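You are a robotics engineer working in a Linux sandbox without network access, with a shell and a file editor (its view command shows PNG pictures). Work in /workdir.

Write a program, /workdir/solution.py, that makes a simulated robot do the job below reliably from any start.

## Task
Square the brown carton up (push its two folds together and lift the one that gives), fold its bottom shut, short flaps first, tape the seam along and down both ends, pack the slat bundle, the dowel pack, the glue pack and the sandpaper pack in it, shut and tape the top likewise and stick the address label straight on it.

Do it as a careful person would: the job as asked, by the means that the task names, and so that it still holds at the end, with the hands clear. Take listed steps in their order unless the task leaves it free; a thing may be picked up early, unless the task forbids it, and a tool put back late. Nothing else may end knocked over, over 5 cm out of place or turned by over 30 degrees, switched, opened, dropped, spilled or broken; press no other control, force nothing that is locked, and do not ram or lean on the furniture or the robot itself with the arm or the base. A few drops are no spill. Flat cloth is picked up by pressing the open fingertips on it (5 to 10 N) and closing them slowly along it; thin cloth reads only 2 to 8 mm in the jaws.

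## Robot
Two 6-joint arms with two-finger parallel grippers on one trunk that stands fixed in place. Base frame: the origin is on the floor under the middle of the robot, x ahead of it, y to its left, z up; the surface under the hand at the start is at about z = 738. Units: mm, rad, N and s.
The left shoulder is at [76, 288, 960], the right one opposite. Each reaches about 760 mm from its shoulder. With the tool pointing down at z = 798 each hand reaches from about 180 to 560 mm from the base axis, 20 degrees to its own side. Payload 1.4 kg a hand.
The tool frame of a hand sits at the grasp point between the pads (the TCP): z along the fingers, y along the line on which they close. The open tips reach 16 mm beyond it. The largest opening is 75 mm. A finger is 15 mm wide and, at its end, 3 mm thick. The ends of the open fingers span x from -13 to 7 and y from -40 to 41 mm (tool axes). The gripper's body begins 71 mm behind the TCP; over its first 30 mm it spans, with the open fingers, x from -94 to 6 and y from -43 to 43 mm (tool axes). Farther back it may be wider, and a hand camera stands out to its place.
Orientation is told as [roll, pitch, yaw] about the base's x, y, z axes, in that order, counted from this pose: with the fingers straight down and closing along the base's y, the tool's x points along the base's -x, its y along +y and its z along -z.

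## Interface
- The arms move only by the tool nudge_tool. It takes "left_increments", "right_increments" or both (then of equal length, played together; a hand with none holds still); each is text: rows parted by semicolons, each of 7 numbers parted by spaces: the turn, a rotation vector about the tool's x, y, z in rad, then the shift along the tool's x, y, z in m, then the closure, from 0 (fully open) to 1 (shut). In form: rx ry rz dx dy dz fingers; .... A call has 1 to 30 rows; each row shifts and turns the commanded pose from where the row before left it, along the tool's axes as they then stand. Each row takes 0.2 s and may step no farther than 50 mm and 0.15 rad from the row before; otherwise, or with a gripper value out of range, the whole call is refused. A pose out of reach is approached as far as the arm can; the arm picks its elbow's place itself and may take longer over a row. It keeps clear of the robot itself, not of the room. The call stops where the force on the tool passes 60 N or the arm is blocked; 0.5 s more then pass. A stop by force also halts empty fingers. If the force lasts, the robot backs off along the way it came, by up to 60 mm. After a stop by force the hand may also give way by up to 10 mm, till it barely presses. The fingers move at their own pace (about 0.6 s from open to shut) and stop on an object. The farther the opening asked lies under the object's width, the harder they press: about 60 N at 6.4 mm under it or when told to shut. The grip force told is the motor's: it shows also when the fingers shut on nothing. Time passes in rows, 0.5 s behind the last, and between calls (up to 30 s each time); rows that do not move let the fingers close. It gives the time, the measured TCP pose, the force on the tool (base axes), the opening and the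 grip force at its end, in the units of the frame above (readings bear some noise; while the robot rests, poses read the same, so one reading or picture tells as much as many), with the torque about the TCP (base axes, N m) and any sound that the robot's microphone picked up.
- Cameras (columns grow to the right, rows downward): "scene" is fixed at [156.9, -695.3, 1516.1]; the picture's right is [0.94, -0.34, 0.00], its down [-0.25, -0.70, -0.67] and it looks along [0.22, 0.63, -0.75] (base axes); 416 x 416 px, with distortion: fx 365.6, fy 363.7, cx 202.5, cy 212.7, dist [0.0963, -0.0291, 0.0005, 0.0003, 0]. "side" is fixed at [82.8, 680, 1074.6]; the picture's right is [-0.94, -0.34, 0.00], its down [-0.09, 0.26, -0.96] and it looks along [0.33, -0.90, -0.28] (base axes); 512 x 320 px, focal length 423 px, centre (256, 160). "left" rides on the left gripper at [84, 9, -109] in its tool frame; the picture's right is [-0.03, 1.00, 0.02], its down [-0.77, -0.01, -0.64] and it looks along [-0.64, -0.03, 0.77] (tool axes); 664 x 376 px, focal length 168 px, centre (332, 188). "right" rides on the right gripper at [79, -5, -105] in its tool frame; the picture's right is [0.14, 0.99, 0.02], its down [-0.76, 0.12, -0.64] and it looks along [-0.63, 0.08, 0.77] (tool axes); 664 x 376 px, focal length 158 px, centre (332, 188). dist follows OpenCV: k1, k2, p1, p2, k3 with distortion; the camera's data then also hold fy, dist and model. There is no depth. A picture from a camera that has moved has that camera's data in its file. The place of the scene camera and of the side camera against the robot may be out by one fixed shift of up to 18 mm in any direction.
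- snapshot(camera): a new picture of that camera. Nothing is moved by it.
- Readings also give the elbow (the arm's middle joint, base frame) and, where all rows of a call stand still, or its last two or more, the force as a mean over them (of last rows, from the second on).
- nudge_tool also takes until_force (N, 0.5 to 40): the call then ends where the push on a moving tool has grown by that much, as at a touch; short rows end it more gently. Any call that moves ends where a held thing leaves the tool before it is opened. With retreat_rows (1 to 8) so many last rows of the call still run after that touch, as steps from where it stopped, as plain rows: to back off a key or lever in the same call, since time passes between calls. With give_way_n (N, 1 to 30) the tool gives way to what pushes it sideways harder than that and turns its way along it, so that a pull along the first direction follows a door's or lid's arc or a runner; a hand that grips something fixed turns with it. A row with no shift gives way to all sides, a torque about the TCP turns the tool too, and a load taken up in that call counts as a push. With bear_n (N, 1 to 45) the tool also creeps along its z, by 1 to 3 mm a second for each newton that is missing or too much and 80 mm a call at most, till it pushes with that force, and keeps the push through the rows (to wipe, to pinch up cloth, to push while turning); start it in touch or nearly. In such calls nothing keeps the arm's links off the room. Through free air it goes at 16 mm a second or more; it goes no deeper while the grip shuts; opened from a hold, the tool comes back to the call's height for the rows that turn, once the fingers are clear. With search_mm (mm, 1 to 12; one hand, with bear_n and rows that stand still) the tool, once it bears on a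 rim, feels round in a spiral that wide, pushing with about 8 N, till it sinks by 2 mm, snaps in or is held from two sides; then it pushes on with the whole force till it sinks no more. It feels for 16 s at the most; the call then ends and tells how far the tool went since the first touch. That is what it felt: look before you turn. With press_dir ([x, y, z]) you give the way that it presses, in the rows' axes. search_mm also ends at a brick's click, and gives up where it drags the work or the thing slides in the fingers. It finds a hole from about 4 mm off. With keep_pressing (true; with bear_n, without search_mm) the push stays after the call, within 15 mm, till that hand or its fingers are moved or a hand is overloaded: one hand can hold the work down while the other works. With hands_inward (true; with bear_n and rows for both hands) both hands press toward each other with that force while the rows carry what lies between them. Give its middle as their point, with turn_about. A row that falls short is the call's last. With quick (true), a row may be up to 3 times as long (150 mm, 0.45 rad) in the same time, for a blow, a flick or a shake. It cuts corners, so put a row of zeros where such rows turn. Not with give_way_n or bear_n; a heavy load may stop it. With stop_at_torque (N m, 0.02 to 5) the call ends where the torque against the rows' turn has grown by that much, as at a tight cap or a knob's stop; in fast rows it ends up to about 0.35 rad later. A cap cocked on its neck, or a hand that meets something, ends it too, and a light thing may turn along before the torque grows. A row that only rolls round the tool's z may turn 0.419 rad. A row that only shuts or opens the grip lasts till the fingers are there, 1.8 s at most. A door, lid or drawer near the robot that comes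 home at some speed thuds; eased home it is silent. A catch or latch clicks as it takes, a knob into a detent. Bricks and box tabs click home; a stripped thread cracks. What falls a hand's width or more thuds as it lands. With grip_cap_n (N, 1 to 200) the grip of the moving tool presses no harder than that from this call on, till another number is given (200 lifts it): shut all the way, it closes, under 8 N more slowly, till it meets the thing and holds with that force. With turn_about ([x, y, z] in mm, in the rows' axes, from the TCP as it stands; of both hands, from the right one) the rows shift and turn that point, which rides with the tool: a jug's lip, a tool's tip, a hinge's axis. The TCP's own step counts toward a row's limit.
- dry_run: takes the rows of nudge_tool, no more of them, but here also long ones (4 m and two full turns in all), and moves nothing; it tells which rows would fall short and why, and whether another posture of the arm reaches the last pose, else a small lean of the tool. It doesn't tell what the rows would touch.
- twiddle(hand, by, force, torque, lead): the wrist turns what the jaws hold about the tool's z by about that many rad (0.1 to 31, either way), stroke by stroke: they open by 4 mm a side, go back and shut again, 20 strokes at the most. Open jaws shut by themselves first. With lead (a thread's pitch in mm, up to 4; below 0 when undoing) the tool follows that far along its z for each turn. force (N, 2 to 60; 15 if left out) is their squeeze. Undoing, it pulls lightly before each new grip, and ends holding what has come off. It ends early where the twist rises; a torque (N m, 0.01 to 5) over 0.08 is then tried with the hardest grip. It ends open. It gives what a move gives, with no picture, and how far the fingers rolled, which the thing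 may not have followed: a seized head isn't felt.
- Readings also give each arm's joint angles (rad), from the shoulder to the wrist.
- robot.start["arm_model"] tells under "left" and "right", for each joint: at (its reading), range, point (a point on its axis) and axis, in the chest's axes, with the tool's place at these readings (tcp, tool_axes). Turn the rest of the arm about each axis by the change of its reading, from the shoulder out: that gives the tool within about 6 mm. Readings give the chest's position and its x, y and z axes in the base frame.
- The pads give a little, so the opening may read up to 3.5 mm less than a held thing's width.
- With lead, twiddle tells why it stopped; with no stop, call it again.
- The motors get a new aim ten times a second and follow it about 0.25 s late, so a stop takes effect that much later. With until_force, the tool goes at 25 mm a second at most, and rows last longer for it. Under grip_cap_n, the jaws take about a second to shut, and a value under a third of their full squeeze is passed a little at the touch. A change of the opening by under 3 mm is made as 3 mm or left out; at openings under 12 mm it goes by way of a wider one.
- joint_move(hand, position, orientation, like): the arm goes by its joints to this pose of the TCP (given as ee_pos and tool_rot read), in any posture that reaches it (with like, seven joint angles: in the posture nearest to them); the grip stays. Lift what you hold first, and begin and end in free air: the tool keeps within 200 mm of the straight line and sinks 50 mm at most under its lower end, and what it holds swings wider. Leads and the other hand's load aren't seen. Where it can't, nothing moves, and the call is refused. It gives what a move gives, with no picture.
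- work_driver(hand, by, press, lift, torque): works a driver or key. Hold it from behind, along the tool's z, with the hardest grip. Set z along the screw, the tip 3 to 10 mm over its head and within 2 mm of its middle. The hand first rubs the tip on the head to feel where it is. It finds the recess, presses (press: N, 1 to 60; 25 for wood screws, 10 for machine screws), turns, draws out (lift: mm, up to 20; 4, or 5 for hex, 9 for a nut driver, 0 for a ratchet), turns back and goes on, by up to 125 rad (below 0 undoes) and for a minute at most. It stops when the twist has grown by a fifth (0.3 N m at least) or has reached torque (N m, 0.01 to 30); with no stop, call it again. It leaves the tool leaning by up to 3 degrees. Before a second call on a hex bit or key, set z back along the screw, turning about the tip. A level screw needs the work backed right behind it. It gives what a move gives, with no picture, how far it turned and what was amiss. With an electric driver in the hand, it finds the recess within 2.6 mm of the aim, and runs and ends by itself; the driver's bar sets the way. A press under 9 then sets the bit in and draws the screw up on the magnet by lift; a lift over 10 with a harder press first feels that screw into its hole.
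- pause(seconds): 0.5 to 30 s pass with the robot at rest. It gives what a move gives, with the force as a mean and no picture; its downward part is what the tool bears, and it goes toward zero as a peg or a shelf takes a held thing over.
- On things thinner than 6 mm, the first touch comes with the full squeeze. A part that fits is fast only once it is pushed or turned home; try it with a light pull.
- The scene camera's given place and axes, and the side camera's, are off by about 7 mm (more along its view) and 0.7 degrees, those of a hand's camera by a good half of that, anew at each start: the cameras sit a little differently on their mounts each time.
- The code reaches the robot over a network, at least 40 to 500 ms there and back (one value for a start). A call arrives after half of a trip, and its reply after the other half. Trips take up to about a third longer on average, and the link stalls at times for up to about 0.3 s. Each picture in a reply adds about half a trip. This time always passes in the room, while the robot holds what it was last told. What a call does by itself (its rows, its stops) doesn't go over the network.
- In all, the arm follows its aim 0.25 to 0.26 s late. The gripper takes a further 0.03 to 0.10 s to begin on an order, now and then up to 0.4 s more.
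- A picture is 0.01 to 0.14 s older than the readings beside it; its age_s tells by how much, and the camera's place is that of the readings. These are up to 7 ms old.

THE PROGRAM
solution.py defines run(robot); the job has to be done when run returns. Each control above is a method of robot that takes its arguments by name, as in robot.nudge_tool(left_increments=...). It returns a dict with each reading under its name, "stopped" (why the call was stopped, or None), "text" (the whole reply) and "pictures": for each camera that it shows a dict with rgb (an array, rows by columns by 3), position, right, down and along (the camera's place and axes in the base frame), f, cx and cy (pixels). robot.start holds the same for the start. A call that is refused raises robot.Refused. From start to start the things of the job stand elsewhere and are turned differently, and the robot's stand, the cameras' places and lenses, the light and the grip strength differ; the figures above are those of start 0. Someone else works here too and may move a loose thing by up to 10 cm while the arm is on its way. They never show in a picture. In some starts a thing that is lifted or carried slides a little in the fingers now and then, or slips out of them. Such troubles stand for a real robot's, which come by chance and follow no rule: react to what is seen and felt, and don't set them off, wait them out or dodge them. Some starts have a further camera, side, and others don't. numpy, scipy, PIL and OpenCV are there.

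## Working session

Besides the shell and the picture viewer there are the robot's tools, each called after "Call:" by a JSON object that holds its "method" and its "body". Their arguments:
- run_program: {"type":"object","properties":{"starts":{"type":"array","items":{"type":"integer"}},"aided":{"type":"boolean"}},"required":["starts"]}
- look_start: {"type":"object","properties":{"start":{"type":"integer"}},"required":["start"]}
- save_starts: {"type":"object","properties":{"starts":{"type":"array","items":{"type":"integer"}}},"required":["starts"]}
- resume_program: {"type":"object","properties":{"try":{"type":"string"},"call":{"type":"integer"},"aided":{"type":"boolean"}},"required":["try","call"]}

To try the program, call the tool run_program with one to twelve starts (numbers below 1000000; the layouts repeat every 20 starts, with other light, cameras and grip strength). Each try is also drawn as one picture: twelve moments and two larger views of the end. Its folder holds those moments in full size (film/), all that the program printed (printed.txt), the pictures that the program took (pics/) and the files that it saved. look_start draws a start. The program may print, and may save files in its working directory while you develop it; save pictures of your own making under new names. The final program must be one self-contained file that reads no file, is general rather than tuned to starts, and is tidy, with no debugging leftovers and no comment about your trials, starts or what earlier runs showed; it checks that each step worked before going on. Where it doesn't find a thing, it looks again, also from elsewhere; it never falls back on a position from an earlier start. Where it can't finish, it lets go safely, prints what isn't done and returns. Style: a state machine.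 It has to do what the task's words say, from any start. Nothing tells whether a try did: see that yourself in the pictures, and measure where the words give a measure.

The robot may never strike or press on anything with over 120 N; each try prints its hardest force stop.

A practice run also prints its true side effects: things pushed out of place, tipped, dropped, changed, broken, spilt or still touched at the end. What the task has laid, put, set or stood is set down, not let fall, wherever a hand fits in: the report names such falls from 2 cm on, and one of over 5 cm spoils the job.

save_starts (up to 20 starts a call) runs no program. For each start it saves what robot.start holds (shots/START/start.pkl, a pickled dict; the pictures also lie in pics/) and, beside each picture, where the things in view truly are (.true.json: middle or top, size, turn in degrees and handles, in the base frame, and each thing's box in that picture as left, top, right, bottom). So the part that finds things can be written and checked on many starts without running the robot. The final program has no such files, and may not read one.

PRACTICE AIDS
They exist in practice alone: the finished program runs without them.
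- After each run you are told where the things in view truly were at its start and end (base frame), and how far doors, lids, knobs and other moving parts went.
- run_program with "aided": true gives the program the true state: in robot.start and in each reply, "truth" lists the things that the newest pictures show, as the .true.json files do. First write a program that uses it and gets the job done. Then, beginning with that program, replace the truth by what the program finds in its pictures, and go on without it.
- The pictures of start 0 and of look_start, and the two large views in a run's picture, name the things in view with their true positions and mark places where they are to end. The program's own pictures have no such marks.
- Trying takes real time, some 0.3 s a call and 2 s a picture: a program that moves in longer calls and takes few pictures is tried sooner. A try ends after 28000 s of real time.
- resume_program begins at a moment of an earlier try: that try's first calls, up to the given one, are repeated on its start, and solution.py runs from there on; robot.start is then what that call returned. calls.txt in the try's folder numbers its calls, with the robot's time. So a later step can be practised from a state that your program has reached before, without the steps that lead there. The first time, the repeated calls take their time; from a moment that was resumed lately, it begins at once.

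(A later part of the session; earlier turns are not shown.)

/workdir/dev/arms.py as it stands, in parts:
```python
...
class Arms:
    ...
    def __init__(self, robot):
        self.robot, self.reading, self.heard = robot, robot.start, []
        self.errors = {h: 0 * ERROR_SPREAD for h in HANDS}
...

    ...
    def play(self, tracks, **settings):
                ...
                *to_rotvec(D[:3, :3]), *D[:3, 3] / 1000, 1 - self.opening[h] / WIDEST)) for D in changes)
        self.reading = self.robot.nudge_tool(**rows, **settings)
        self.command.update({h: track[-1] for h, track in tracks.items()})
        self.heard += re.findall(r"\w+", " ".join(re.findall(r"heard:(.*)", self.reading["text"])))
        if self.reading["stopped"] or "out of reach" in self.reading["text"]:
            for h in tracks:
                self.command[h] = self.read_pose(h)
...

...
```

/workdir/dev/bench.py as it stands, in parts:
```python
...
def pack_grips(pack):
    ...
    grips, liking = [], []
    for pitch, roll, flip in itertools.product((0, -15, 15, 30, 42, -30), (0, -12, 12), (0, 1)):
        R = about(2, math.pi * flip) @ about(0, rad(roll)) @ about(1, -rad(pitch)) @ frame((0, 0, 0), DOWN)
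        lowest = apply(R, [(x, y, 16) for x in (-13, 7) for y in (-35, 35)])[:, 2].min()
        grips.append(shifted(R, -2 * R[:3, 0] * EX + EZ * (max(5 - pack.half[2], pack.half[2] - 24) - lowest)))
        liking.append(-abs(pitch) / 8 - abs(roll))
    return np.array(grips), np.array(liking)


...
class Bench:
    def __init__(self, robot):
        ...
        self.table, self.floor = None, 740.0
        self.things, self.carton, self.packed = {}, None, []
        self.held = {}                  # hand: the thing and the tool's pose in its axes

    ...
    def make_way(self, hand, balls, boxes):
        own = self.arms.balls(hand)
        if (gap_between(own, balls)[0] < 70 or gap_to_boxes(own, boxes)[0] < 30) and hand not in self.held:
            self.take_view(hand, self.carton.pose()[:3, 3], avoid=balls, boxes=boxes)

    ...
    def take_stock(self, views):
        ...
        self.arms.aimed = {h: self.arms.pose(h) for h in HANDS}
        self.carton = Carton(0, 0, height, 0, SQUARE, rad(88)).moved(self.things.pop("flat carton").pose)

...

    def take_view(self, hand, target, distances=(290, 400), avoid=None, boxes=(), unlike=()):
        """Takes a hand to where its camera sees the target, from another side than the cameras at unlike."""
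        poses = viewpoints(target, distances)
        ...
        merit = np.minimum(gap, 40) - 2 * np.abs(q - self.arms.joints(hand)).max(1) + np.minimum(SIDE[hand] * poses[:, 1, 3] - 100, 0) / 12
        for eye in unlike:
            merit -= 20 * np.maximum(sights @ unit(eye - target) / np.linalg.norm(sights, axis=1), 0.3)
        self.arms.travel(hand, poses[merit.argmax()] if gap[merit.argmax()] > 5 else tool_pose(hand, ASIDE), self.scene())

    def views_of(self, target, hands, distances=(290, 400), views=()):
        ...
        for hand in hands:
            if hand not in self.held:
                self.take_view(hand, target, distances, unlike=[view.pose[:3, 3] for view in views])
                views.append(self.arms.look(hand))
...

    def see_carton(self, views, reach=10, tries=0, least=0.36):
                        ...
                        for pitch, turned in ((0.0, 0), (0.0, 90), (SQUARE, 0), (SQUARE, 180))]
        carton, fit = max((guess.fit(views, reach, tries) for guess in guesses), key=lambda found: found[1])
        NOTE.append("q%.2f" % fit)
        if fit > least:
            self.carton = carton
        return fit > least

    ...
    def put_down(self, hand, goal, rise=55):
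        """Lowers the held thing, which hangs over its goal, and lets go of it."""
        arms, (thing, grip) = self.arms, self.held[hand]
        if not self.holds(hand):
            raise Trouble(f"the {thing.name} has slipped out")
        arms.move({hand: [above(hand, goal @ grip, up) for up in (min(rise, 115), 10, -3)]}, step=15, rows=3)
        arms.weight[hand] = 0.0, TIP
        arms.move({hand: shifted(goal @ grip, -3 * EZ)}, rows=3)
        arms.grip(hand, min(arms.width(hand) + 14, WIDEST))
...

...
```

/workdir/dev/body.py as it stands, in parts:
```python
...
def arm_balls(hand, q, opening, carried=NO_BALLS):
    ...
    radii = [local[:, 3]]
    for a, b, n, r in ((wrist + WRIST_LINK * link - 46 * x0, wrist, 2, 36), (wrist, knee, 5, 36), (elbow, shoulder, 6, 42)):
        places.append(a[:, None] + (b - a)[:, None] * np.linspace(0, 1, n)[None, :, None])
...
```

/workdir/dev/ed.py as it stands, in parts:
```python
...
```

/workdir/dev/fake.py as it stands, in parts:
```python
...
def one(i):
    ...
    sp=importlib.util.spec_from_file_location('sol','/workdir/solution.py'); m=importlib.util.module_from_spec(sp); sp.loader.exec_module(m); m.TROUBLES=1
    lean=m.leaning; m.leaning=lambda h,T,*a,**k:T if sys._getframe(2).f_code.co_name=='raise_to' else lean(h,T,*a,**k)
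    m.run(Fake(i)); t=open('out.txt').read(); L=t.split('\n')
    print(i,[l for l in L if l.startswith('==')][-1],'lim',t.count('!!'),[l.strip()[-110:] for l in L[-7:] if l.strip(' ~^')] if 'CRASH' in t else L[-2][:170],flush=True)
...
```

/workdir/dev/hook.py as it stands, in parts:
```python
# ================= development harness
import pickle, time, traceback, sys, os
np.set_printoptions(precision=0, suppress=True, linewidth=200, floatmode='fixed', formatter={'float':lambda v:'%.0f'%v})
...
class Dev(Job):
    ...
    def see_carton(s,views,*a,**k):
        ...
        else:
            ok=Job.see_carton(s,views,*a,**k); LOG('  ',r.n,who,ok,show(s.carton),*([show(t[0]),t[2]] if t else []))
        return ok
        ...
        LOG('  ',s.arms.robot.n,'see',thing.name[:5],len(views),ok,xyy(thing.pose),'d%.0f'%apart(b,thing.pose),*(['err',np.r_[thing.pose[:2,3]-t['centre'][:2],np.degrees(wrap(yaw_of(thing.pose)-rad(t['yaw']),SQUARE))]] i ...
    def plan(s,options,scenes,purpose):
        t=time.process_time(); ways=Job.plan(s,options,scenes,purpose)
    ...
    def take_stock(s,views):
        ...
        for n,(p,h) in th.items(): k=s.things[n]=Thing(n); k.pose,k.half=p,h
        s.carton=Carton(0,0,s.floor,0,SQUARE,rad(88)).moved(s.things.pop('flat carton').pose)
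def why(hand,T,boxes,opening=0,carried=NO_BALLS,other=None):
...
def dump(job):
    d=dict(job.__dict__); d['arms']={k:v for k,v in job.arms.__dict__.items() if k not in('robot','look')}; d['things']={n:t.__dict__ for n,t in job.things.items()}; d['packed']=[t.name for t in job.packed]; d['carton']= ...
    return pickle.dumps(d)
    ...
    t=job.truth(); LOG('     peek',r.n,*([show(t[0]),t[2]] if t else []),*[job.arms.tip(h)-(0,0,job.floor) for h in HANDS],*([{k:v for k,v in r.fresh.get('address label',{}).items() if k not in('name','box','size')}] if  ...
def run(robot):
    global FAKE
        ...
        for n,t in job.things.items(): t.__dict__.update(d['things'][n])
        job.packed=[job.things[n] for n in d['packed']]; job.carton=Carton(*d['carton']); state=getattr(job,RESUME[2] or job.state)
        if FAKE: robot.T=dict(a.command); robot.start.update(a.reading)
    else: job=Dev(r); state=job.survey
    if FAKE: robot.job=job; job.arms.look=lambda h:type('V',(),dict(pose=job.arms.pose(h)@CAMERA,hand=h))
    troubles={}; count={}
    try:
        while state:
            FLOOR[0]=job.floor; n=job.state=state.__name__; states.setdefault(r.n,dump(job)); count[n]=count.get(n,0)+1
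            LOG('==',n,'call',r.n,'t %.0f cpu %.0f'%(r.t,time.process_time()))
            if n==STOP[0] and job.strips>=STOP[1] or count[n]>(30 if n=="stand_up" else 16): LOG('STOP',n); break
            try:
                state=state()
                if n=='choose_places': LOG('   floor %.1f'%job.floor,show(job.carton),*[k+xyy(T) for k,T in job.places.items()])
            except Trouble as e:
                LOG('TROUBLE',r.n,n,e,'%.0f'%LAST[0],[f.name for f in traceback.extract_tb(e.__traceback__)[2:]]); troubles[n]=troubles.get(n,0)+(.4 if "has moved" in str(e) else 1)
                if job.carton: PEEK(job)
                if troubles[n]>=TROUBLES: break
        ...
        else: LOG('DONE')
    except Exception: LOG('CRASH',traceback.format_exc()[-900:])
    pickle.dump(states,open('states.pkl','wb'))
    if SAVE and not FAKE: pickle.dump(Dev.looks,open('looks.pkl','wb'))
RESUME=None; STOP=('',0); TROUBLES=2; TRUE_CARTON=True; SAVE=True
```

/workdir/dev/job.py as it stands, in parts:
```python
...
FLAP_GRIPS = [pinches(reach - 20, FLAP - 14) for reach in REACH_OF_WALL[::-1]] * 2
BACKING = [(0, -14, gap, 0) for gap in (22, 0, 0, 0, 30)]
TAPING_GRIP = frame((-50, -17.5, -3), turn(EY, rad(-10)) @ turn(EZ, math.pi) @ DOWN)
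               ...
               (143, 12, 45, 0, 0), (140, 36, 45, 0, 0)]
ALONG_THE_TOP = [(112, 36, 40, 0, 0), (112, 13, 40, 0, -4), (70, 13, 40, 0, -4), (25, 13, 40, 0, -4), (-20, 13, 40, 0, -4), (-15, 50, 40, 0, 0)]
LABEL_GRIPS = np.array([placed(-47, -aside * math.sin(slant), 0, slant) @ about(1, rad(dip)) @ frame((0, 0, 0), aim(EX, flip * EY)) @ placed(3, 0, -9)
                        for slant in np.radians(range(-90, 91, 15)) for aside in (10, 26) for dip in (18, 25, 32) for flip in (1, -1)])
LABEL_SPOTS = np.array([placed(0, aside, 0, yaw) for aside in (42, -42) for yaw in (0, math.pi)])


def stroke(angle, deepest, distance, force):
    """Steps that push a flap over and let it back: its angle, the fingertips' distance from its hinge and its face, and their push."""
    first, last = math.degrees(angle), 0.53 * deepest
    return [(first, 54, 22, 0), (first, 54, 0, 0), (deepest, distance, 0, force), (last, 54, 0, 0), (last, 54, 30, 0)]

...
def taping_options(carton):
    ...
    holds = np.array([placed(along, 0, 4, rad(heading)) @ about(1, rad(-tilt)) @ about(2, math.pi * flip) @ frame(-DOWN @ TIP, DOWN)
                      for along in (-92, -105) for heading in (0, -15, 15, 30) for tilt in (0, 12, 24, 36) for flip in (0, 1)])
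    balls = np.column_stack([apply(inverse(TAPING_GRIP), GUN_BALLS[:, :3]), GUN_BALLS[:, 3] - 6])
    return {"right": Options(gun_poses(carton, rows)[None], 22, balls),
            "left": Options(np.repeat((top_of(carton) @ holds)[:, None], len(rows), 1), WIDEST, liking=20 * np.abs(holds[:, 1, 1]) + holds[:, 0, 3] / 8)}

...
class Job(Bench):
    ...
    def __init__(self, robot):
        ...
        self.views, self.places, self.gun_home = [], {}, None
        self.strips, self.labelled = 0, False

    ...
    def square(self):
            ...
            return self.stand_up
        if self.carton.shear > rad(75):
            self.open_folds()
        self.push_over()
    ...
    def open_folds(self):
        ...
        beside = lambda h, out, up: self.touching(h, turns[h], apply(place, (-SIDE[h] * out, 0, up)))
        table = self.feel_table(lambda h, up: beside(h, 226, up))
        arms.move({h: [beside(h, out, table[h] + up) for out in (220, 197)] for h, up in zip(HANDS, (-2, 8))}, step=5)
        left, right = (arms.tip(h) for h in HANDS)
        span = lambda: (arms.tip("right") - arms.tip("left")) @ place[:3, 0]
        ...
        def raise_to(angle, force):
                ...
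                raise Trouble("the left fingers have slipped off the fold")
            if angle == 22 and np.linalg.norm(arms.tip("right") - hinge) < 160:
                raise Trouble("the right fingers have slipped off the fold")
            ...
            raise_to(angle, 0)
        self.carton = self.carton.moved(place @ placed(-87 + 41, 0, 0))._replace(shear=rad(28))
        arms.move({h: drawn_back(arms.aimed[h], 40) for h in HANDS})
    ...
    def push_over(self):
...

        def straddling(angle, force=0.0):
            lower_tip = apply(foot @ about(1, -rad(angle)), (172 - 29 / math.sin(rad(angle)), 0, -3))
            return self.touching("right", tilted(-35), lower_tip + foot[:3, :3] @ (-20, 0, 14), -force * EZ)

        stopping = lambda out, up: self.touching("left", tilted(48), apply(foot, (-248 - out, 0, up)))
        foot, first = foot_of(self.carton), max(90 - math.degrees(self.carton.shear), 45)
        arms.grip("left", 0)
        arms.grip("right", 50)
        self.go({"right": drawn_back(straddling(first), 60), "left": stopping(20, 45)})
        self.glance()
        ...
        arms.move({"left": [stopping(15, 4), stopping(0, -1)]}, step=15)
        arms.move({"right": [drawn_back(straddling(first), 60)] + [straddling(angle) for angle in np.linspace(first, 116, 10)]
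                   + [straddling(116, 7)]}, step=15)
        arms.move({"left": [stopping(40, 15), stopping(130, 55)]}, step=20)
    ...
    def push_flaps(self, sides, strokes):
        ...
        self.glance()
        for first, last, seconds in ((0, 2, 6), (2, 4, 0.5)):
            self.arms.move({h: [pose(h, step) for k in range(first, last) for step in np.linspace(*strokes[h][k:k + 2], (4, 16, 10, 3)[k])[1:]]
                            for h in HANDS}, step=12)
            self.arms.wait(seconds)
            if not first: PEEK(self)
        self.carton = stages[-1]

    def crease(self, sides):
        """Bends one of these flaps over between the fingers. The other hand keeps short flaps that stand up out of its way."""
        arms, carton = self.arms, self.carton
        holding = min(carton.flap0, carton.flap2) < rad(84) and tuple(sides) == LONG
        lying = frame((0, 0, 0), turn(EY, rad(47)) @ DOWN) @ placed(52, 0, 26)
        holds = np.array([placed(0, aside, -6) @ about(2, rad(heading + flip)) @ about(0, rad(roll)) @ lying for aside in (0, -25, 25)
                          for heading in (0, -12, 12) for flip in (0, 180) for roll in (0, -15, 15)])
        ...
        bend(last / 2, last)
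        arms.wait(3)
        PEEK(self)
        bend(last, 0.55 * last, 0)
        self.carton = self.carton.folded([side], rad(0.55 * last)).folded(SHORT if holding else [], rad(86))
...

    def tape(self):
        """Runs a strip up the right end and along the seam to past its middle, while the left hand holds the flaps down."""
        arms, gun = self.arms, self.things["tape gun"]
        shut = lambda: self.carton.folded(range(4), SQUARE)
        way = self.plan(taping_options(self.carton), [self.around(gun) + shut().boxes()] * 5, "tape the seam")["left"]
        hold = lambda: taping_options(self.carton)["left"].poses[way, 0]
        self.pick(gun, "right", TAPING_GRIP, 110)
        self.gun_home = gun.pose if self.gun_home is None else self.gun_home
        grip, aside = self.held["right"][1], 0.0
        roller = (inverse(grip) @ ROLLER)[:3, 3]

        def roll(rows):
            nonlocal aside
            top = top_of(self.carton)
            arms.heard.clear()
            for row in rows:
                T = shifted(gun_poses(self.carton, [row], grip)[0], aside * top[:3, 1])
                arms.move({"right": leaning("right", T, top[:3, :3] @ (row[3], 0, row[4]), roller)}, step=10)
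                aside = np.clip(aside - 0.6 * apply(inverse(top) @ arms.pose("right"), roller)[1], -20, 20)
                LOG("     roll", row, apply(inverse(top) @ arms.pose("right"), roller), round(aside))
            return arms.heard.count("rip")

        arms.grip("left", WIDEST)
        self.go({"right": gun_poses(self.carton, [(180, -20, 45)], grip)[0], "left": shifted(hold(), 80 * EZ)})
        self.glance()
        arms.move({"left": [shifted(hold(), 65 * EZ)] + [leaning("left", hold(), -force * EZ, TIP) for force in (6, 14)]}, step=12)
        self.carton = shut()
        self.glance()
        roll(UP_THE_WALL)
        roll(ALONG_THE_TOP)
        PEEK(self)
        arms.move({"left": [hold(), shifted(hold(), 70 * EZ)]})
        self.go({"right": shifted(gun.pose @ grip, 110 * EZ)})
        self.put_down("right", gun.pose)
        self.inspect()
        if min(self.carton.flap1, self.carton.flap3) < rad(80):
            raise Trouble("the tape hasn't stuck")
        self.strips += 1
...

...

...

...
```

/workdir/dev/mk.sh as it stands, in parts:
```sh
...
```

```bash
cd /workdir/dev; cp job.py job_059.bak; cp bench.py bench_059.bak; python3 - <<'E'
from ed import *
sub('body.py','- 46 * x0, wrist, 2, 36)','- 70 * x0, wrist, 2, 39)')
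sub('bench.py',
'self.things, self.carton, self.packed = {}, None, []\n','self.things, self.packed, self.lost = {}, [], []\n        self.carton = self.last_seen = None\n',
'self.carton = Carton(0, 0, height, 0, SQUARE, rad(88))','self.carton = self.last_seen = Carton(0, 0, height, 0, SQUARE, rad(88))',
'avoid=None, boxes=(), unlike=()):\n        """Takes a hand to where its camera sees the target, from another side than the cameras at unlike."""',
'avoid=None, boxes=(), unlike=(), facing=EZ):\n        """Takes a hand to where its camera sees the target\'s face, from another side than the cameras at unlike."""',
'''        for eye in unlike:
            merit -= 20 * np.maximum(sights @ unit(eye - target) / np.linalg.norm(sights, axis=1), 0.3)
''','''        sights /= np.linalg.norm(sights, axis=1, keepdims=True)
        merit += 80 * np.minimum(sights @ facing, 0.5)
        for eye in unlike:
            merit -= 20 * np.maximum(sights @ unit(eye - target), 0.3)
''',
'''        carton, fit = max((guess.fit(views, reach, tries) for guess in guesses), key=lambda found: found[1])
''','''        fits = [guess.fit(views, reach, tries) for guess in guesses]
        if tries:
            fits.append(self.last_seen.fit(views, reach, tries // 2))
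        carton, fit = max(fits, key=lambda found: found[1] + 0.04 * (found is fits[0]))
''',
'''        if fit > least:
            self.carton = carton''','''        if fit > least:
            self.carton = self.last_seen = carton''',
'''        arms, (thing, grip) = self.arms, self.held[hand]
        if not self.holds(hand):
            raise Trouble(f"the {thing.name} has slipped out")
        arms.move({hand: [above(hand, goal @ grip, up) for up in (min(rise, 115), 10, -3)]}, step=15, rows=3)
''','''        arms, (thing, grip) = self.arms, self.held[hand]
        if self.holds(hand):
            arms.move({hand: [above(hand, goal @ grip, up) for up in (min(rise, 115), 10, -3)]}, step=15, rows=3)
        if not self.holds(hand):
            raise Trouble(f"the {thing.name} has slipped out")
''')
sub('job.py',
'BACKING = [(0, -14, gap, 0) for gap in (22, 0, 0, 0, 30)]','BACKING = [(0, -14, gap, force) for gap, force in ((22, 0), (0, 0), (0, 2.5), (0, 0.5), (0, 0), (30, 0))]',
'[(first, 54, 22, 0), (first, 54, 0, 0), (deepest, distance, 0, force),','[(first, 58, 22, 0), (first, 58, 0, 0), (first + 12, 60, 0, 0.6 * force), (deepest, distance, 0, force),\n           ',
'((0, 2, 6), (2, 4, 0.5))','((0, 3, 6), (3, 5, 0.5))','(4, 16, 10, 3)[k]','(4, 4, 14, 10, 3)[k]',
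'            if not first: PEEK(self)\n','',
'        arms.wait(3)\n        PEEK(self)\n','        arms.wait(3)\n',
'for along in (-92, -105)','for along in (-72, -84, -96)','+ holds[:, 0, 3] / 8','+ holds[:, 0, 3] / 4',
'(-20, 13, 40, 0, -4), (-15, 50, 40, 0, 0)','(-16, 13, 40, 0, -4), (-12, 50, 40, 0, 0)',
'self.strips, self.labelled = 0, False','self.strips, self.label_laid = 0, False\n        self.visits, self.setbacks, self.interrupted = Counter(), Counter(), None',
'if self.carton.shear > rad(75):\n            self.open_folds()','if self.carton.shear > rad(62):\n            self.open_folds()',
'''zip(HANDS, (-2, 8))}, step=5)''','''zip(HANDS, (-2, height))}, step=5)''',
'''        table = self.feel_table(lambda h, up: beside(h, 226, up))
''','''        table = self.feel_table(lambda h, up: beside(h, 226, up))
        height = (8, 5, 10, 3)[int(self.setbacks["square"]) % 4]
''',
'if angle == 22 and np.linalg','if angle == 22 and self.carton.shear > rad(80) and np.linalg',
'placed(-87 + 41, 0, 0))._replace(shear=rad(28))','placed(-87 + 55, 0, 0))._replace(shear=rad(39))',
'''        if self.carton.shear > rad(75):
            raise Trouble("the carton hasn't opened")''','''        if self.carton.shear > rad(62):
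            raise Trouble("the carton hasn't opened")''',
'''        def straddling(angle, force=0.0):
            lower_tip = apply(foot @ about(1, -rad(angle)), (172 - 29 / math.sin(rad(angle)), 0, -3))
            return self.touching("right", tilted(-35), lower_tip + foot[:3, :3] @ (-20, 0, 14), -force * EZ)
''','''        def straddling(angle, force=0.0, out=0.0):
            fold = apply(foot @ about(1, -rad(angle)), (172, 0, -3))
            between_tips = foot[:3, :3] @ (out - 20 - 29 / math.tan(rad(max(angle, 55))), 0, out / 7 - 15)
            return self.touching("right", tilted(-35), fold + between_tips, -force * EZ)
''',
'max(90 - math.degrees(self.carton.shear), 45)','90 - math.degrees(self.carton.shear)',
'self.go({"right": drawn_back(straddling(first), 60),','self.go({"right": drawn_back(straddling(first, out=22), 60),',
'''[drawn_back(straddling(first), 60)] + [straddling(angle) for angle in np.linspace(first, 116, 10)]
                   + [straddling(116, 7)]}''','''[drawn_back(straddling(first, out=22), back) for back in (60, 0)]
                   + [straddling(angle) for angle in np.linspace(first, 116, 10)] + [straddling(116, 7)]}''',
)
cut('job.py','    def tape(self):','    def turn_round(self):','''    def tape(self):
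        """Runs a strip up the right end and along the seam to past its middle, while the left hand holds the flaps down."""
        arms, gun = self.arms, self.things["tape gun"]
        shut = lambda: self.carton.folded(range(4), SQUARE)
        way = self.plan(taping_options(self.carton), [self.around(gun) + shut().boxes()] * 5, "tape the seam")["left"]
        holding = lambda: taping_options(self.carton)["left"].poses[way, 0]
        self.pick(gun, "right", TAPING_GRIP, 110)
        self.gun_home = gun.pose if self.gun_home is None else self.gun_home
        grip = self.held["right"][1]
        arms.grip("left", WIDEST)
        self.go({"right": gun_poses(self.carton, [(180, -20, 45)], grip)[0], "left": shifted(holding(), 80 * EZ)})
        self.glance()
        hold, spring = holding(), 0 if self.is_shut() else 6
        arms.move({"left": [shifted(hold, 65 * EZ)] + [leaning("left", hold, -force * EZ, TIP) for force in (spring, 14)]}, step=12)
        if abs(arms.tip("left")[2] - top_of(self.carton)[2, 3]) > 20:
            raise Trouble("the fingers don't hold the flaps down")
        self.carton = shut()
        self.glance()
        top, roller, aside = top_of(self.carton), (inverse(grip) @ ROLLER)[:3, 3], 0.0
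        for row in UP_THE_WALL + ALONG_THE_TOP:
            pose, push = shifted(gun_poses(self.carton, [row], grip)[0], aside * top[:3, 1]), top[:3, :3] @ (row[3], 0, row[4])
            arms.move({"right": leaning("right", pose, push, roller), "left": leaning("left", hold, push * (-0.8, -0.8, 0) - 14 * EZ, TIP)}, step=10)
            aside = np.clip(aside - 0.6 * apply(inverse(top) @ arms.pose("right"), roller)[1], -20, 20)
            LOG("     roll", row[:2], apply(inverse(top) @ arms.pose("right"), roller), round(aside), apply(inverse(top), arms.tip("left")))
        arms.move({"left": [hold, shifted(hold, 70 * EZ)]})
        self.go({"right": shifted(gun.pose @ grip, 110 * EZ)})
        self.put_down("right", gun.pose)
        return self.check_tape

    def is_shut(self):
        return min(self.carton.flap1, self.carton.flap3) > rad(80)

    def check_tape(self):
        """Looks for tape from the middle of the seam to down the right end; it is redder than the card beside it."""
        self.inspect()
        if not self.is_shut():
            return self.fold_long
        top = top_of(self.carton)
        self.take_view("right", apply(top, (100, 0, -15)), (230, 340), facing=top[:3, 0])
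        view = self.arms.look("right")
        way, aside = np.meshgrid((10, 30, 50, 70, 90, 110, 138, 158), (-10, -5, 0, 5, 10, -50, -42, 42, 50))
        pixels = view.project(apply(top, np.stack([np.minimum(way, 124), aside, np.minimum(124 - way, 0)], -1)))
        redness = view.colours(pixels) @ (1, 0, -1)
        bare = view.shows(pixels).all(0) & (np.median(redness[:5], 0) - np.median(redness[5:], 0) < 0.15)
        LOG("   tape", 100 * (np.median(redness[:5], 0) - np.median(redness[5:], 0)), "unseen", (~view.shows(pixels).all(0)).sum(), "BARE" * int(bare.any()))
        self.visits["strip", self.strips] += 1
        if bare.any() and self.visits["strip", self.strips] < 4:
            return self.ready_gun
        if bare.any():
            print("Not done: a strip of tape has a gap.")
        self.strips += 1
        return {2: self.tip_over, 4: self.return_gun}.get(self.strips, self.turn_round)

''')
cut('job.py','    def label_options(self',None,'''    def label_options(self, carton):
        """Every way to pinch the label with every spot for it: before it, at it, beyond and over the spot, at that and drawn out."""
        first = np.tile(self.things["label"].pose @ LABEL[0] @ LABEL_GRIPS, (len(LABEL_SPOTS), 1, 1))
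        over, last = ((top_of(carton) @ LABEL_SPOTS[:, None] @ step @ LABEL_GRIPS).reshape(-1, 4, 4) for step in LAYING[[0, -1]])
        back = lambda T: shifted(T, T[:, :3, 2] * (-36, -36, 0))
        return Options(np.stack([back(first), first, over, last, back(last)], 1), 14, liking=np.tile(40 * LABEL_GRIPS[:, 0, 2], len(LABEL_SPOTS)))

    def see_label(self, views, near):
        """The pose of the label where it lies on the carton, or None."""
        label, height = self.things["label"], near[2, 3] - 2 * LABEL[0][2, 3]
        guesses = [near @ placed(x, y, 0, rad(yaw)) for x in (0, -22, 22) for y in (0, -16, 16) for yaw in (0, -12, 12)]
        pose, _, fit = max((label.fit(views, height, *T[:2, 3], yaw_of(T)) for T in guesses), key=lambda found: found[2])
        LOG("   label", xyy(inverse(near) @ pose), "q%.2f" % fit, TRUE_LABEL(self, near, views))
        return pose @ LABEL[0] if fit > 0.2 else None

    def stick_label(self):
        """Takes the label by its free end, drags it flat onto a long flap, sets it straight and presses it down."""
        if self.label_laid:
            return self.check_label
        arms, label = self.arms, self.things["label"]
        self.examine(label)
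        feeder = [Solid(label.pose @ FEEDER[0], FEEDER[1])]
        scenes = lambda carton: [self.around(label) + feeder + carton.boxes()] * 5
        turned = [self.carton] + [self.carton.moved(self.places["work"] @ about(2, rad(angle))) for angle in (0, -30, -55, -80)]
        scores = [rate("right", self.label_options(carton), scenes(carton)).max() - 6 * (carton is not self.carton) for carton in turned]
        LOG("   label", np.array(scores))
        if np.argmax(scores):
            self.slide_carton(turned[np.argmax(scores)].place())
            return self.stick_label
        options = self.label_options(self.carton)
        way = self.plan({"right": options}, scenes(self.carton), "lay the label")["right"]
        poses, grip = options.poses[way], LABEL_GRIPS[way % len(LABEL_GRIPS)]
        spot = lambda: top_of(self.carton) @ LABEL_SPOTS[way // len(LABEL_GRIPS)]
        pressing = Options(tips_at(apply(spot(), [(60, 0, 90), (25, 0, 0), (25, 0, 0), (-42, 22, 0), (-42, -22, 0)]), TURNS), liking=-10 * TURNS[:, 2, 2])
        turn_left = TURNS[self.plan({"right": Options(poses[None, [3, 3, 4, 0, 0]], 14), "left": pressing}, scenes(self.carton), "press the label")["left"]]
        dab = lambda x, y, up, force=0: self.touching("left", turn_left, apply(spot(), (x, y, up)), -force * EZ)
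        arms.grip("right", 30)
        self.go({"right": poses[0]})
        self.check_on(label, "right")
        arms.move({"right": self.label_options(self.carton).poses[way, :2]}, step=10)
        arms.grip("right", 0)
        PEEK(self, "right")
        arms.move({"right": shifted(poses[1], vec(10, 125)[:, None] * EZ)}, step=8)
        arms.carried["right"] = np.c_[apply(inverse(grip), HANGING_LABEL), np.full(len(HANGING_LABEL), 12)]
        self.go({"right": poses[2]})
        arms.carried["right"] = NO_BALLS
        PEEK(self, "scene")
        self.see_carton([arms.look(h) for h in HANDS], 80, 12)
        arms.move({"right": spot() @ LAYING @ grip}, step=6)
        for _ in range(3):
            laid = self.see_label(self.views_of(spot()[:3, 3], ["left"], (200, 300), [arms.look("right")]), spot())
            if laid is None:
                raise Trouble("the label isn't in the fingers")
            if abs(yaw_of(inverse(spot()) @ laid)) < rad(1.5) and apart(laid, spot()) < 9:
                break
            arms.move({"right": [blend(laid, spot(), s) @ inverse(laid) @ arms.aimed["right"] for s in (0.5, 1)]}, step=4, rows=2)
        arms.grip("left", 0)
        self.go({"left": dab(60, 0, 90)})
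        arms.move({"left": [dab(25, 0, 30), dab(25, 0, 0), dab(25, 0, 0, 6)]}, step=10)
        self.label_laid = True
        arms.grip("right", 12)
        arms.move({"right": shifted(arms.aimed["right"], poses[4, :3, 3] - poses[3, :3, 3])}, step=5)
        PEEK(self, "right")
        self.take_view("right", spot()[:3, 3])
        arms.move({"left": [dab(x, y, up, force) for x, y in DABS for up, force in ((15, 0), (0, 0), (0, 6), (0, 6), (0, 0), (15, 0))][3:]
                   + [dab(0, 0, 70)]}, step=10, rows=2)
        return self.check_label

    def check_label(self):
        views = self.views_of(top_of(self.carton)[:3, 3], HANDS)
        self.see_carton(views, 30, 8)
        found = [T for T in (self.see_label(views, top_of(self.carton) @ spot) for spot in LABEL_SPOTS[::2]) if T is not None]
        if not any(abs(wrap(yaw_of(T) - self.carton.yaw, math.pi)) < rad(6) for T in found):
            print("Not done: the label isn't seen to lie straight on the carton.")
        return self.withdraw

    # ------------------------------------------------------------ when a step hasn't worked, and at the end
    def let_go(self):
        """Puts down what the hands hold and draws them back."""
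        arms = self.arms
        for hand in HANDS:
            if hand in self.held and not self.holds(hand):
                thing, grip = self.held[hand]
                fallen = arms.pose(hand) @ inverse(grip)
                thing.pose = placed(*fallen[:2, 3], thing.pose[2, 3], yaw_of(fallen))
                self.lost.append(thing)
                self.forget_load(hand)
            if hand not in self.held and arms.opening[hand] < 25 and arms.width(hand) > 1:
                arms.move({hand: arms.pose(hand)}, step=15)
                arms.grip(hand, min(arms.width(hand) + 25, WIDEST))
        for hand in HANDS:
            self.back_off(hand)
        for hand, (thing, grip) in list(self.held.items()):
            self.go({hand: shifted(thing.pose @ grip, 60 * EZ)})
            self.put_down(hand, thing.pose)

    def recover(self):
        """Lets go, looks how things stand now, and takes up the step that was broken off."""
        if not self.carton:
            return self.interrupted
        self.let_go()
        self.inspect()
        while self.lost:
            thing = self.lost[-1]
            if self.interrupted == self.pack and covered(thing.pose[:3, 3], [self.footprint(self.carton)]):
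                self.packed.append(thing)
            else:
                self.examine(thing)
            self.lost.pop()
        return self.interrupted

    def give_up(self):
        steps = (("squaring the carton", bool(self.carton) and abs(self.carton.shear) < rad(25)),
                 ("shutting and taping its bottom", self.strips >= 2), ("packing it", len(self.packed) == len(PACKS)),
                 ("shutting and taping its top", self.strips >= 4), ("sticking the label on", self.label_laid))
        print("Not done:", ", ".join(name for name, done in steps if not done) or "the last check")
        if self.carton:
            with contextlib.suppress(Trouble):
                self.let_go()
            with contextlib.suppress(Trouble):
                self.withdraw()

    def withdraw(self):
        self.go({hand: tool_pose(hand, HOME) for hand in HANDS})

    def advance(self, state):
        """Runs a state and gives the next one; None at the end."""
        name = state.__name__
        self.visits[name] += 1
        if self.visits[name] > MOST_VISITS.get(name, 20) or self.setbacks[name] >= MOST_SETBACKS:
            return self.give_up
        try:
            return state()
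        except Trouble as trouble:
            print(f"{name.replace('_', ' ')}: {trouble}")
            TROUBLE(self, name, trouble)
            self.setbacks[name] += 0.3 if isinstance(trouble, Moved) else 1
            if state != self.recover:
                self.interrupted = state
            return self.recover


def run(robot):
    job = Job(robot)
    state = job.survey
    while state:
        state = job.advance(state)
''')
sub('job.py','''for aside in (42, -42) for yaw in (0, math.pi)])
''','''for aside in (42, -42) for yaw in (0, math.pi)])
HANGING_LABEL = vec(*[(x, y, z) for x, z in ((-5, -35), (10, -80)) for y in (-28, 0, 28)])
LAYING = placed(vec(66, 62, 45, 25, 10, 0), 0, vec(130, 100, 80, 58, 36, 12))
DABS = [(25, 0), (-10, 0), (-42, -22), (-42, 22), (0, 24), (42, 22), (42, -22), (0, -24)]
MOST_SETBACKS, MOST_VISITS = 6, {"stand_up": 50, "recover": 50}
''',
'''        arms, carton = self.arms, self.carton
        steps = [(30, -55, 125)''','''        arms, carton = self.arms, self.carton
        if carton.other_flaps:
            return self.stand_up
        steps = [(30, -55, 125)''',
'return self.stand_up if self.carton.other_flaps else self.tip_over','return self.tip_over')
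sub('arms.py','''        self.reading = self.robot.nudge_tool(**rows, **settings)
''','''        try:
            self.reading = self.robot.nudge_tool(**rows, **settings)
        except self.robot.Refused as refusal:
            raise Trouble(f"the move is refused: {refusal}") from refusal
''','''        self.heard += re.findall(r"\\w+", " ".join(re.findall(r"heard:(.*)", self.reading["text"])))
''','','self.robot, self.reading, self.heard = robot, robot.start, []','self.robot, self.reading = robot, robot.start')
sub('hook.py','import pickle, time','import re, pickle, time',
"ok=Job.see_carton(s,views,*a,**k); LOG('  ',r.n,who,ok,show(s.carton),*([show(t[0]),t[2]] if t else []))",
"""ok=Job.see_carton(s,views,*a,**k); bad=False
            if t:
                d=np.array(s.carton)-t[0]; d[3]=wrap(d[3],math.pi); d[[6+i for i in t[1]]]=0
                if max(t[0].flap1,t[0].flap3)>.3: d[[6,8]]=0
                bad=np.hypot(*d[:2])>9 or np.abs(d[3:6]).max()>.07 or np.abs(d[6:10]).max()>.2 and s.state!='tape' or 'TILT' in t[2]
            LOG('  ',r.n,who,show(s.carton),NOTE.pop(),*([] if ok else ['!! FAILED']),*(['!! true',show(t[0]),t[2]] if bad else []))""",
"s.carton=Carton(0,0,s.floor,0,SQUARE,rad(88))","s.carton=s.last_seen=Carton(0,0,s.floor,0,SQUARE,rad(88))",
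"d['held']={}; d['views']=[]","d['held']={}; d['views']=[]; d['lost']=[]; d['last_seen']=d['interrupted']=None",
"job.carton=Carton(*d['carton']); state","job.carton=job.last_seen=Carton(*d['carton']); job.setbacks.clear(); job.visits.clear(); state",
"    def plan(s,options","""    def see_label(s,views,near): return near if FAKE else Job.see_label(s,views,near)
    def plan(s,options""",
"job.arms.look=lambda h:type('V',(),dict(pose=job.arms.pose(h)@CAMERA,hand=h))","job.arms.look=lambda h:type('V',(),dict(pose=job.arms.pose(h)@CAMERA,hand=h,project=lambda p:p,colours=lambda p:p,shows=lambda p:p[...,0]<0))",
"def run(robot):","""def pack_views(views): return [dict(v.__dict__,image=cv2.imencode('.png',np.uint8(np.exp(v.image)-7.5))[1],free=np.packbits(v.free)) for v in views]
def TRUE_LABEL(job,near,views):
    r=job.arms.robot; t=r.fresh.get('address label'); Dev.looks.append(dict(call=r.n,who='label',near=near,truth=t,views=pack_views(views)))
    return t and 'true %s tilt %d'%(xyy(inverse(near)@placed(*t['centre'],yaw_of(near)+wrap(rad(t['yaw']+90)-yaw_of(near),math.pi))),t['tilt'])
def TROUBLE(job,n,e):
    LOG('TROUBLE',job.arms.robot.n,n,e,'%.0f'%LAST[0],'>'.join(f.name for f in traceback.extract_tb(e.__traceback__)[2:]))
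    if job.carton and not isinstance(e,Moved): PEEK(job)
def run(robot):""")
cut('hook.py','    troubles={}; count={}',"    except Exception: LOG('CRASH'","""    try:
        while state:
            FLOOR[0]=job.floor; n=job.state=state.__name__
            if n!='recover': states.setdefault(r.n,dump(job))
            LOG('==',n,'call',r.n,'t %.0f cpu %.0f'%(r.t,time.process_time()))
            if n==STOP[0] and job.strips>=STOP[1] or max(job.setbacks.values(),default=0)>=TROUBLES or job.visits[n]>(30 if n in("stand_up","recover") else 15): LOG('STOP',n); break
            state=job.advance(state)
            if n=='choose_places': LOG('   floor %.1f'%job.floor,show(job.carton),*[k+xyy(T) for k,T in job.places.items()])
        else: LOG('DONE')
""")
sub('hook.py','TROUBLES=2; TRUE_CARTON=True','TROUBLES=3; TRUE_CARTON=False')
sub('dbg.py',"job.carton=Carton(*d['carton'])","job.carton=job.last_seen=Carton(*d['carton'])")
E
head -20 kin.py
```

```text
import itertools
import math
import re
from typing import NamedTuple

import numpy as np
import cv2
from scipy.spatial.distance import cdist
from scipy.spatial.transform import Rotation

# ---------------------------------------------------------------- geometry
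HANDS = ("left", "right")
OTHER = {"left": "right", "right": "left"}
SIDE = {"left": 1.0, "right": -1.0}
DOWN = np.diag([-1.0, 1.0, -1.0])
EX, EY, EZ = np.eye(3)
rad = math.radians


def vec(*values):
```

```bash
cd /workdir/dev; python3 - <<'E'
from ed import *
sub('kin.py','import itertools\nimport math\nimport re\n','import contextlib\nimport itertools\nimport math\nfrom collections import Counter\n')
sub('bench.py','''            if hand not in self.held:
                self.take_view''','''            if not len(self.arms.carried[hand]):
                self.take_view''','[0] < 30) and hand not in self.held:','[0] < 30) and not len(self.arms.carried[hand]):')
cut('job.py','    def stick_label(self):','    def check_label(self):','''    def label_scenes(self, carton):
        label = self.things["label"]
        return [self.around(label) + [Solid(label.pose @ FEEDER[0], FEEDER[1])] + carton.boxes()] * 5

    def take_label(self):
        """Turns the carton so that the label can be laid on it, and takes the label off its feeder by the free end."""
        arms, label = self.arms, self.things["label"]
        self.examine(label)
        turned = [self.carton] + [self.carton.moved(self.places["work"] @ about(2, rad(angle))) for angle in (0, -30, -55, -80)]
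        scores = [rate("right", self.label_options(carton), self.label_scenes(carton)).max() - 6 * (carton is not self.carton) for carton in turned]
        LOG("   label", np.array(scores))
        if np.argmax(scores):
            self.slide_carton(turned[np.argmax(scores)].place())
            return self.take_label
        way = self.plan({"right": self.label_options(self.carton)}, self.label_scenes(self.carton), "take the label")["right"]
        poses = lambda: self.label_options(self.carton).poses[way]
        arms.grip("right", 30)
        self.go({"right": poses()[0]})
        self.check_on(label, "right")
        arms.move({"right": poses()[:2]}, step=10)
        arms.grip("right", 0)
        PEEK(self, "right")
        arms.move({"right": shifted(poses()[1], vec(10, 125)[:, None] * EZ)}, step=8)
        self.label_way = way
        arms.carried["right"] = np.c_[apply(inverse(LABEL_GRIPS[way % len(LABEL_GRIPS)]), HANGING_LABEL), np.full(len(HANGING_LABEL), 12)]
        return self.lay_label

    def label_spot(self):
        return top_of(self.carton) @ LABEL_SPOTS[self.label_way // len(LABEL_GRIPS)]

    def lay_label(self):
        """Drags the hanging label flat onto a long flap, and sets it straight while it is still in the fingers."""
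        arms, grip = self.arms, LABEL_GRIPS[self.label_way % len(LABEL_GRIPS)]
        self.go({"right": self.label_spot() @ LAYING[0] @ grip})
        PEEK(self, "scene")
        self.inspect()
        spot = self.label_spot()
        arms.move({"right": spot @ LAYING @ grip}, step=6)
        arms.carried["right"] = NO_BALLS
        for _ in range(3):
            laid = self.see_label(self.views_of(spot[:3, 3], ["left"], (200, 300), [arms.look("right")]), spot)
            if laid is None:
                self.back_off("right")
                return self.take_label
            if abs(yaw_of(inverse(spot) @ laid)) < rad(1.5) and apart(laid, spot) < 9:
                break
            arms.move({"right": [blend(laid, spot, s) @ inverse(laid) @ arms.aimed["right"] for s in (0.5, 1)]}, step=4, rows=2)
        return self.press_label

    def press_label(self):
        """The left fingertips pin the label while the right hand lets go of it, and then press it down all over."""
        arms, spot, now = self.arms, self.label_spot(), self.arms.aimed["right"]
        drawn_out = shifted(now, now[:3, 2] * (-36, -36, 0))
        pressing = tips_at(apply(spot, [(50, 0, 70), (25, 0, 0), (25, 0, 0), (-42, 22, 0), (-42, -22, 0)]), TURNS)
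        options = {"right": Options(np.array([[now, now, drawn_out] + [tool_pose("right", ASIDE)] * 2]), 12),
                   "left": Options(pressing, liking=-10 * TURNS[:, 2, 2])}
        turn_left = TURNS[self.plan(options, [self.scene()] * 5, "press the label")["left"]]
        dab = lambda x, y, up, force=0: self.touching("left", turn_left, apply(spot, (x, y, up)), -force * EZ)
        arms.grip("left", 0)
        arms.travel("left", dab(50, 0, 70), self.scene())
        arms.move({"left": [dab(25, 0, 30), dab(25, 0, 0), dab(25, 0, 0, 6)]}, step=10)
        arms.grip("right", 12)
        arms.move({"right": drawn_out}, step=5)
        PEEK(self, "right")
        self.take_view("right", spot[:3, 3])
        arms.move({"left": [dab(x, y, up, force) for x, y in DABS for up, force in ((15, 0), (0, 0), (0, 6), (0, 6), (0, 0), (15, 0))][3:]
                   + [dab(0, 0, 70)]}, step=10, rows=2)
        self.label_laid = True
        return self.check_label

''')
sub('job.py','return self.stick_label','return self.take_label','self.strips, self.label_laid = 0, False','self.strips, self.label_way, self.label_laid = 0, None, False')
E
cat > a.sh <<'E'
#!/bin/bash
# a.sh RUN: anomalies only
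for d in /workdir/runs/$1*; do echo "## $(basename $d) $(grep '^==' $d/out.txt | awk '{c[$2]++; l=$2" "$4" t"$6} END{print l, "sq"c["square"],"su"c["stand_up"],"fs"c["fold_short"],"fl"c["fold_long"],"tp"c["tape"],"tr"c["turn_round"],"to"c["tip_over"]}') $(tail -1 $d/out.txt | cut -c1-60)"; grep -e TROUBLE -e '!!' -e BARE -e CRASH -e thud -e Error $d/out.txt | sed -e 's/^ *//' -e 's|-0\b|0|g' -e 's/TROUBLE/T/' | cut -c1-150 | head -${2:-8}; done
E
chmod +x a.sh; ./mk.sh; time python3 fake.py
```

```text
tape: the fingers don't hold the flaps down
1 == recover call 228 t 0 cpu 12 lim 0 STOP recover
tape: the fingers don't hold the flaps down
0 == recover call 243 t 0 cpu 13 lim 0 STOP recover
tape: the fingers don't hold the flaps down
2 == recover call 242 t 0 cpu 13 lim 0 STOP recover
tape: the fingers don't hold the flaps down
3 == recover call 241 t 0 cpu 14 lim 0 STOP recover
tape: the fingers don't hold the flaps down
4 == recover call 225 t 0 cpu 12 lim 0 STOP recover
tape: the fingers don't hold the flaps down
5 == recover call 226 t 0 cpu 14 lim 0 STOP recover
tape: the fingers don't hold the flaps down
6 == recover call 254 t 0 cpu 14 lim 0 STOP recover
tape: the fingers don't hold the flaps down
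7 == recover call 241 t 0 cpu 12 lim 0 STOP recover
tape: the fingers don't hold the flaps down
9 == recover call 236 t 0 cpu 12 lim 0 STOP recover
tape: the fingers don't hold the flaps down
8 == recover call 235 t 0 cpu 14 lim 0 STOP recover
tape: the fingers don't hold the flaps down
11 == recover call 249 t 0 cpu 12 lim 0 STOP recover
tape: the fingers don't hold the flaps down
10 == recover call 236 t 0 cpu 13 lim 0 STOP recover
tape: the fingers don't hold the flaps down
12 == recover call 229 t 0 cpu 11 lim 0 STOP recover
tape: the fingers don't hold the flaps down
13 == recover call 237 t 0 cpu 17 lim 0 STOP recover
tape: the fingers don't hold the flaps down
14 == recover call 251 t 0 cpu 14 lim 0 STOP recover
tape: the fingers don't hold the flaps down
15 == recover call 231 t 0 cpu 11 lim 0 STOP recover
tape: the fingers don't hold the flaps down
16 == recover call 227 t 0 cpu 12 lim 0 STOP recover
tape: the fingers don't hold the flaps down
17 == recover call 261 t 0 cpu 14 lim 0 STOP recover
tape: the fingers don't hold the flaps down
18 == recover call 245 t 0 cpu 12 lim 0 STOP recover
tape: the fingers don't hold the flaps down
19 == recover call 215 t 0 cpu 11 lim 0 STOP recover
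real	2m13.998s
user	4m6.444s
sys	0m12.133s
```

```bash
cd /workdir/dev; python3 - <<'E'
from ed import *
cut('fake.py','    lean=m.leaning;','    m.run(Fake','''    lean=m.leaning; m.print=lambda *a:None
    def leaning(h,T,*a,**k):
        q,mg=joints_for(h,lean(h,T,*a,**k))
        if mg<.02 and sys._getframe(2).f_code.co_name!='raise_to': m.LOG('!! limit',h,np.round(q,2).tolist())
        return T
    m.leaning=leaning
''')
E
time python3 fake.py | grep -v 'lim 0 DONE'; cat /tmp/fake/*/out.txt | grep ' plan ' | sed -E 's/.*plan //; s/ [lr] az.*//' | awk '{v=$NF; $NF=""; n[$0]++; if(!($0 in m)||v<m[$0])m[$0]=v} END{for(k in n)print k,n[k],m[k]}'
```

```text
0 == pack call 505 t 0 cpu 20 lim 0 STOP pack
1 == pack call 488 t 0 cpu 21 lim 0 STOP pack
2 == pack call 504 t 0 cpu 23 lim 0 STOP pack
3 == pack call 500 t 0 cpu 22 lim 0 STOP pack
4 == pack call 489 t 0 cpu 19 lim 0 STOP pack
5 == pack call 488 t 0 cpu 24 lim 0 STOP pack
6 == pack call 517 t 0 cpu 25 lim 0 STOP pack
7 == pack call 505 t 0 cpu 22 lim 0 STOP pack
8 == pack call 498 t 0 cpu 19 lim 0 STOP pack
9 == pack call 500 t 0 cpu 21 lim 0 STOP pack
10 == pack call 498 t 0 cpu 19 lim 0 STOP pack
11 == pack call 512 t 0 cpu 24 lim 0 STOP pack
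12 == pack call 493 t 0 cpu 21 lim 0 STOP pack
13 == pack call 501 t 0 cpu 31 lim 0 STOP pack
14 == pack call 513 t 0 cpu 21 lim 0 STOP pack
15 == pack call 493 t 0 cpu 22 lim 0 STOP pack
16 == pack call 487 t 0 cpu 24 lim 0 STOP pack
17 == pack call 523 t 0 cpu 24 lim 0 STOP pack
18 == pack call 509 t 0 cpu 26 lim 0 STOP pack
19 == pack call 477 t 0 cpu 29 lim 0 STOP pack
crease a flap  80 19
push it along  68 13
fold the flaps  100 9
tape the seam  40 13
move the slat bundle  339 34
move the glue pack  17 33
turn the carton over  20 26
move the carton  44 15
move the dowel pack  17 24
move the sandpaper pack  17 28
move the tape gun  15 47
real	4m2.398s
user	7m17.763s
sys	0m17.862s
```

```bash
cd /workdir/dev; python3 - <<'E'
from ed import *
sub('bench.py','''    for pitch, roll, flip in itertools.product((0, -15, 15, 30, 42, -30), (0, -12, 12), (0, 1)):
        R = about(2, math.pi * flip) @ about(0, rad(roll))''','''    alongs = (0, -20, 20, -38, 38) if pack.half[0] > 80 else (0,)
    for along, pitch, roll, flip in itertools.product(alongs, (0, -15, 15, 30, 42, -30), (0, -12, 12), (0, 1)):
        R = placed(along, 0, 0, math.pi * flip) @ about(0, rad(roll))''','liking.append(-abs(pitch) / 8 - abs(roll))','liking.append(-abs(pitch) / 8 - abs(roll) - abs(along) / 8)')
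E
./mk.sh; cat > /tmp/q.py <<'E'
import sys; sys.path.insert(0,'/workdir/dev')
from dbg import *
for lay in range(0,20,2):
    calls=[int(l.split()[3]) for l in open('/tmp/fake/%d/out.txt'%lay) if l.startswith('== pack')]
    s=load(lay,calls[0]); row=[]
    for name in PACKS:
      pack=s.things[name]
      for dy in (0,1):
        grips, liking = pack_grips(pack); slot=s.slot_for(pack)
        if dy: slot=slot@placed(0,-64 if PACKS.index(name)%2==0 else 64,0)
        ends = np.array([placed(along, 0, abs(tilt) / 3) @ about(0, rad(tilt)) @ about(2, end) for along in ((0, -6, 6) if name==PACKS[0] else (0,-25,25)) for tilt in range(-12, 13, 4) for end in (0, math.pi)])
        rise = 2 * TOP + FLAP + 20 + pack.half[0] / 4 + pack.half[2] - (slot[2, 3] - s.floor)
        o=s.carry_options(pack, grips, 0*liking, slot @ ends, rise); row.append('%d/%d'%tuple(max(rate(h,o[h],[s.scene(pack)]*4).max(),0) for h in HANDS))
      row.append('|')
    print(lay,xyy(s.carton.place()),*row)
E
python3 /tmp/q.py
```

```text
0 (370 0 y-65) 26/0 26/0 | 26/0 26/0 | 0/26 0/26 | 26/0 26/0 |
2 (370 0 y-65) 26/0 26/0 | 26/0 26/0 | 26/0 26/0 | 26/0 26/0 |
4 (370 0 y-65) 26/0 26/0 | 26/0 26/0 | 26/0 26/0 | 26/0 26/0 |
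6 (370 0 y-65) 26/0 26/0 | 26/0 26/0 | 26/0 26/0 | 26/0 26/0 |
8 (370 0 y-65) 26/0 26/0 | 0/26 0/26 | 26/0 26/0 | 26/0 26/0 |
10 (370 0 y-65) 26/0 26/0 | 26/0 26/0 | 26/0 26/0 | 26/0 26/0 |
12 (380 0 y-65) 26/0 26/0 | 26/0 26/0 | 26/0 26/0 | 26/0 26/0 |
14 (370 0 y-65) 26/0 26/0 | 0/26 0/26 | 0/26 0/26 | 26/0 26/0 |
16 (370 0 y-65) 26/0 26/0 | 26/0 26/0 | 26/0 26/0 | 26/0 26/0 |
18 (370 0 y-65) 26/0 26/0 | 26/0 26/0 | 0/26 0/26 | 26/0 26/0 |
```

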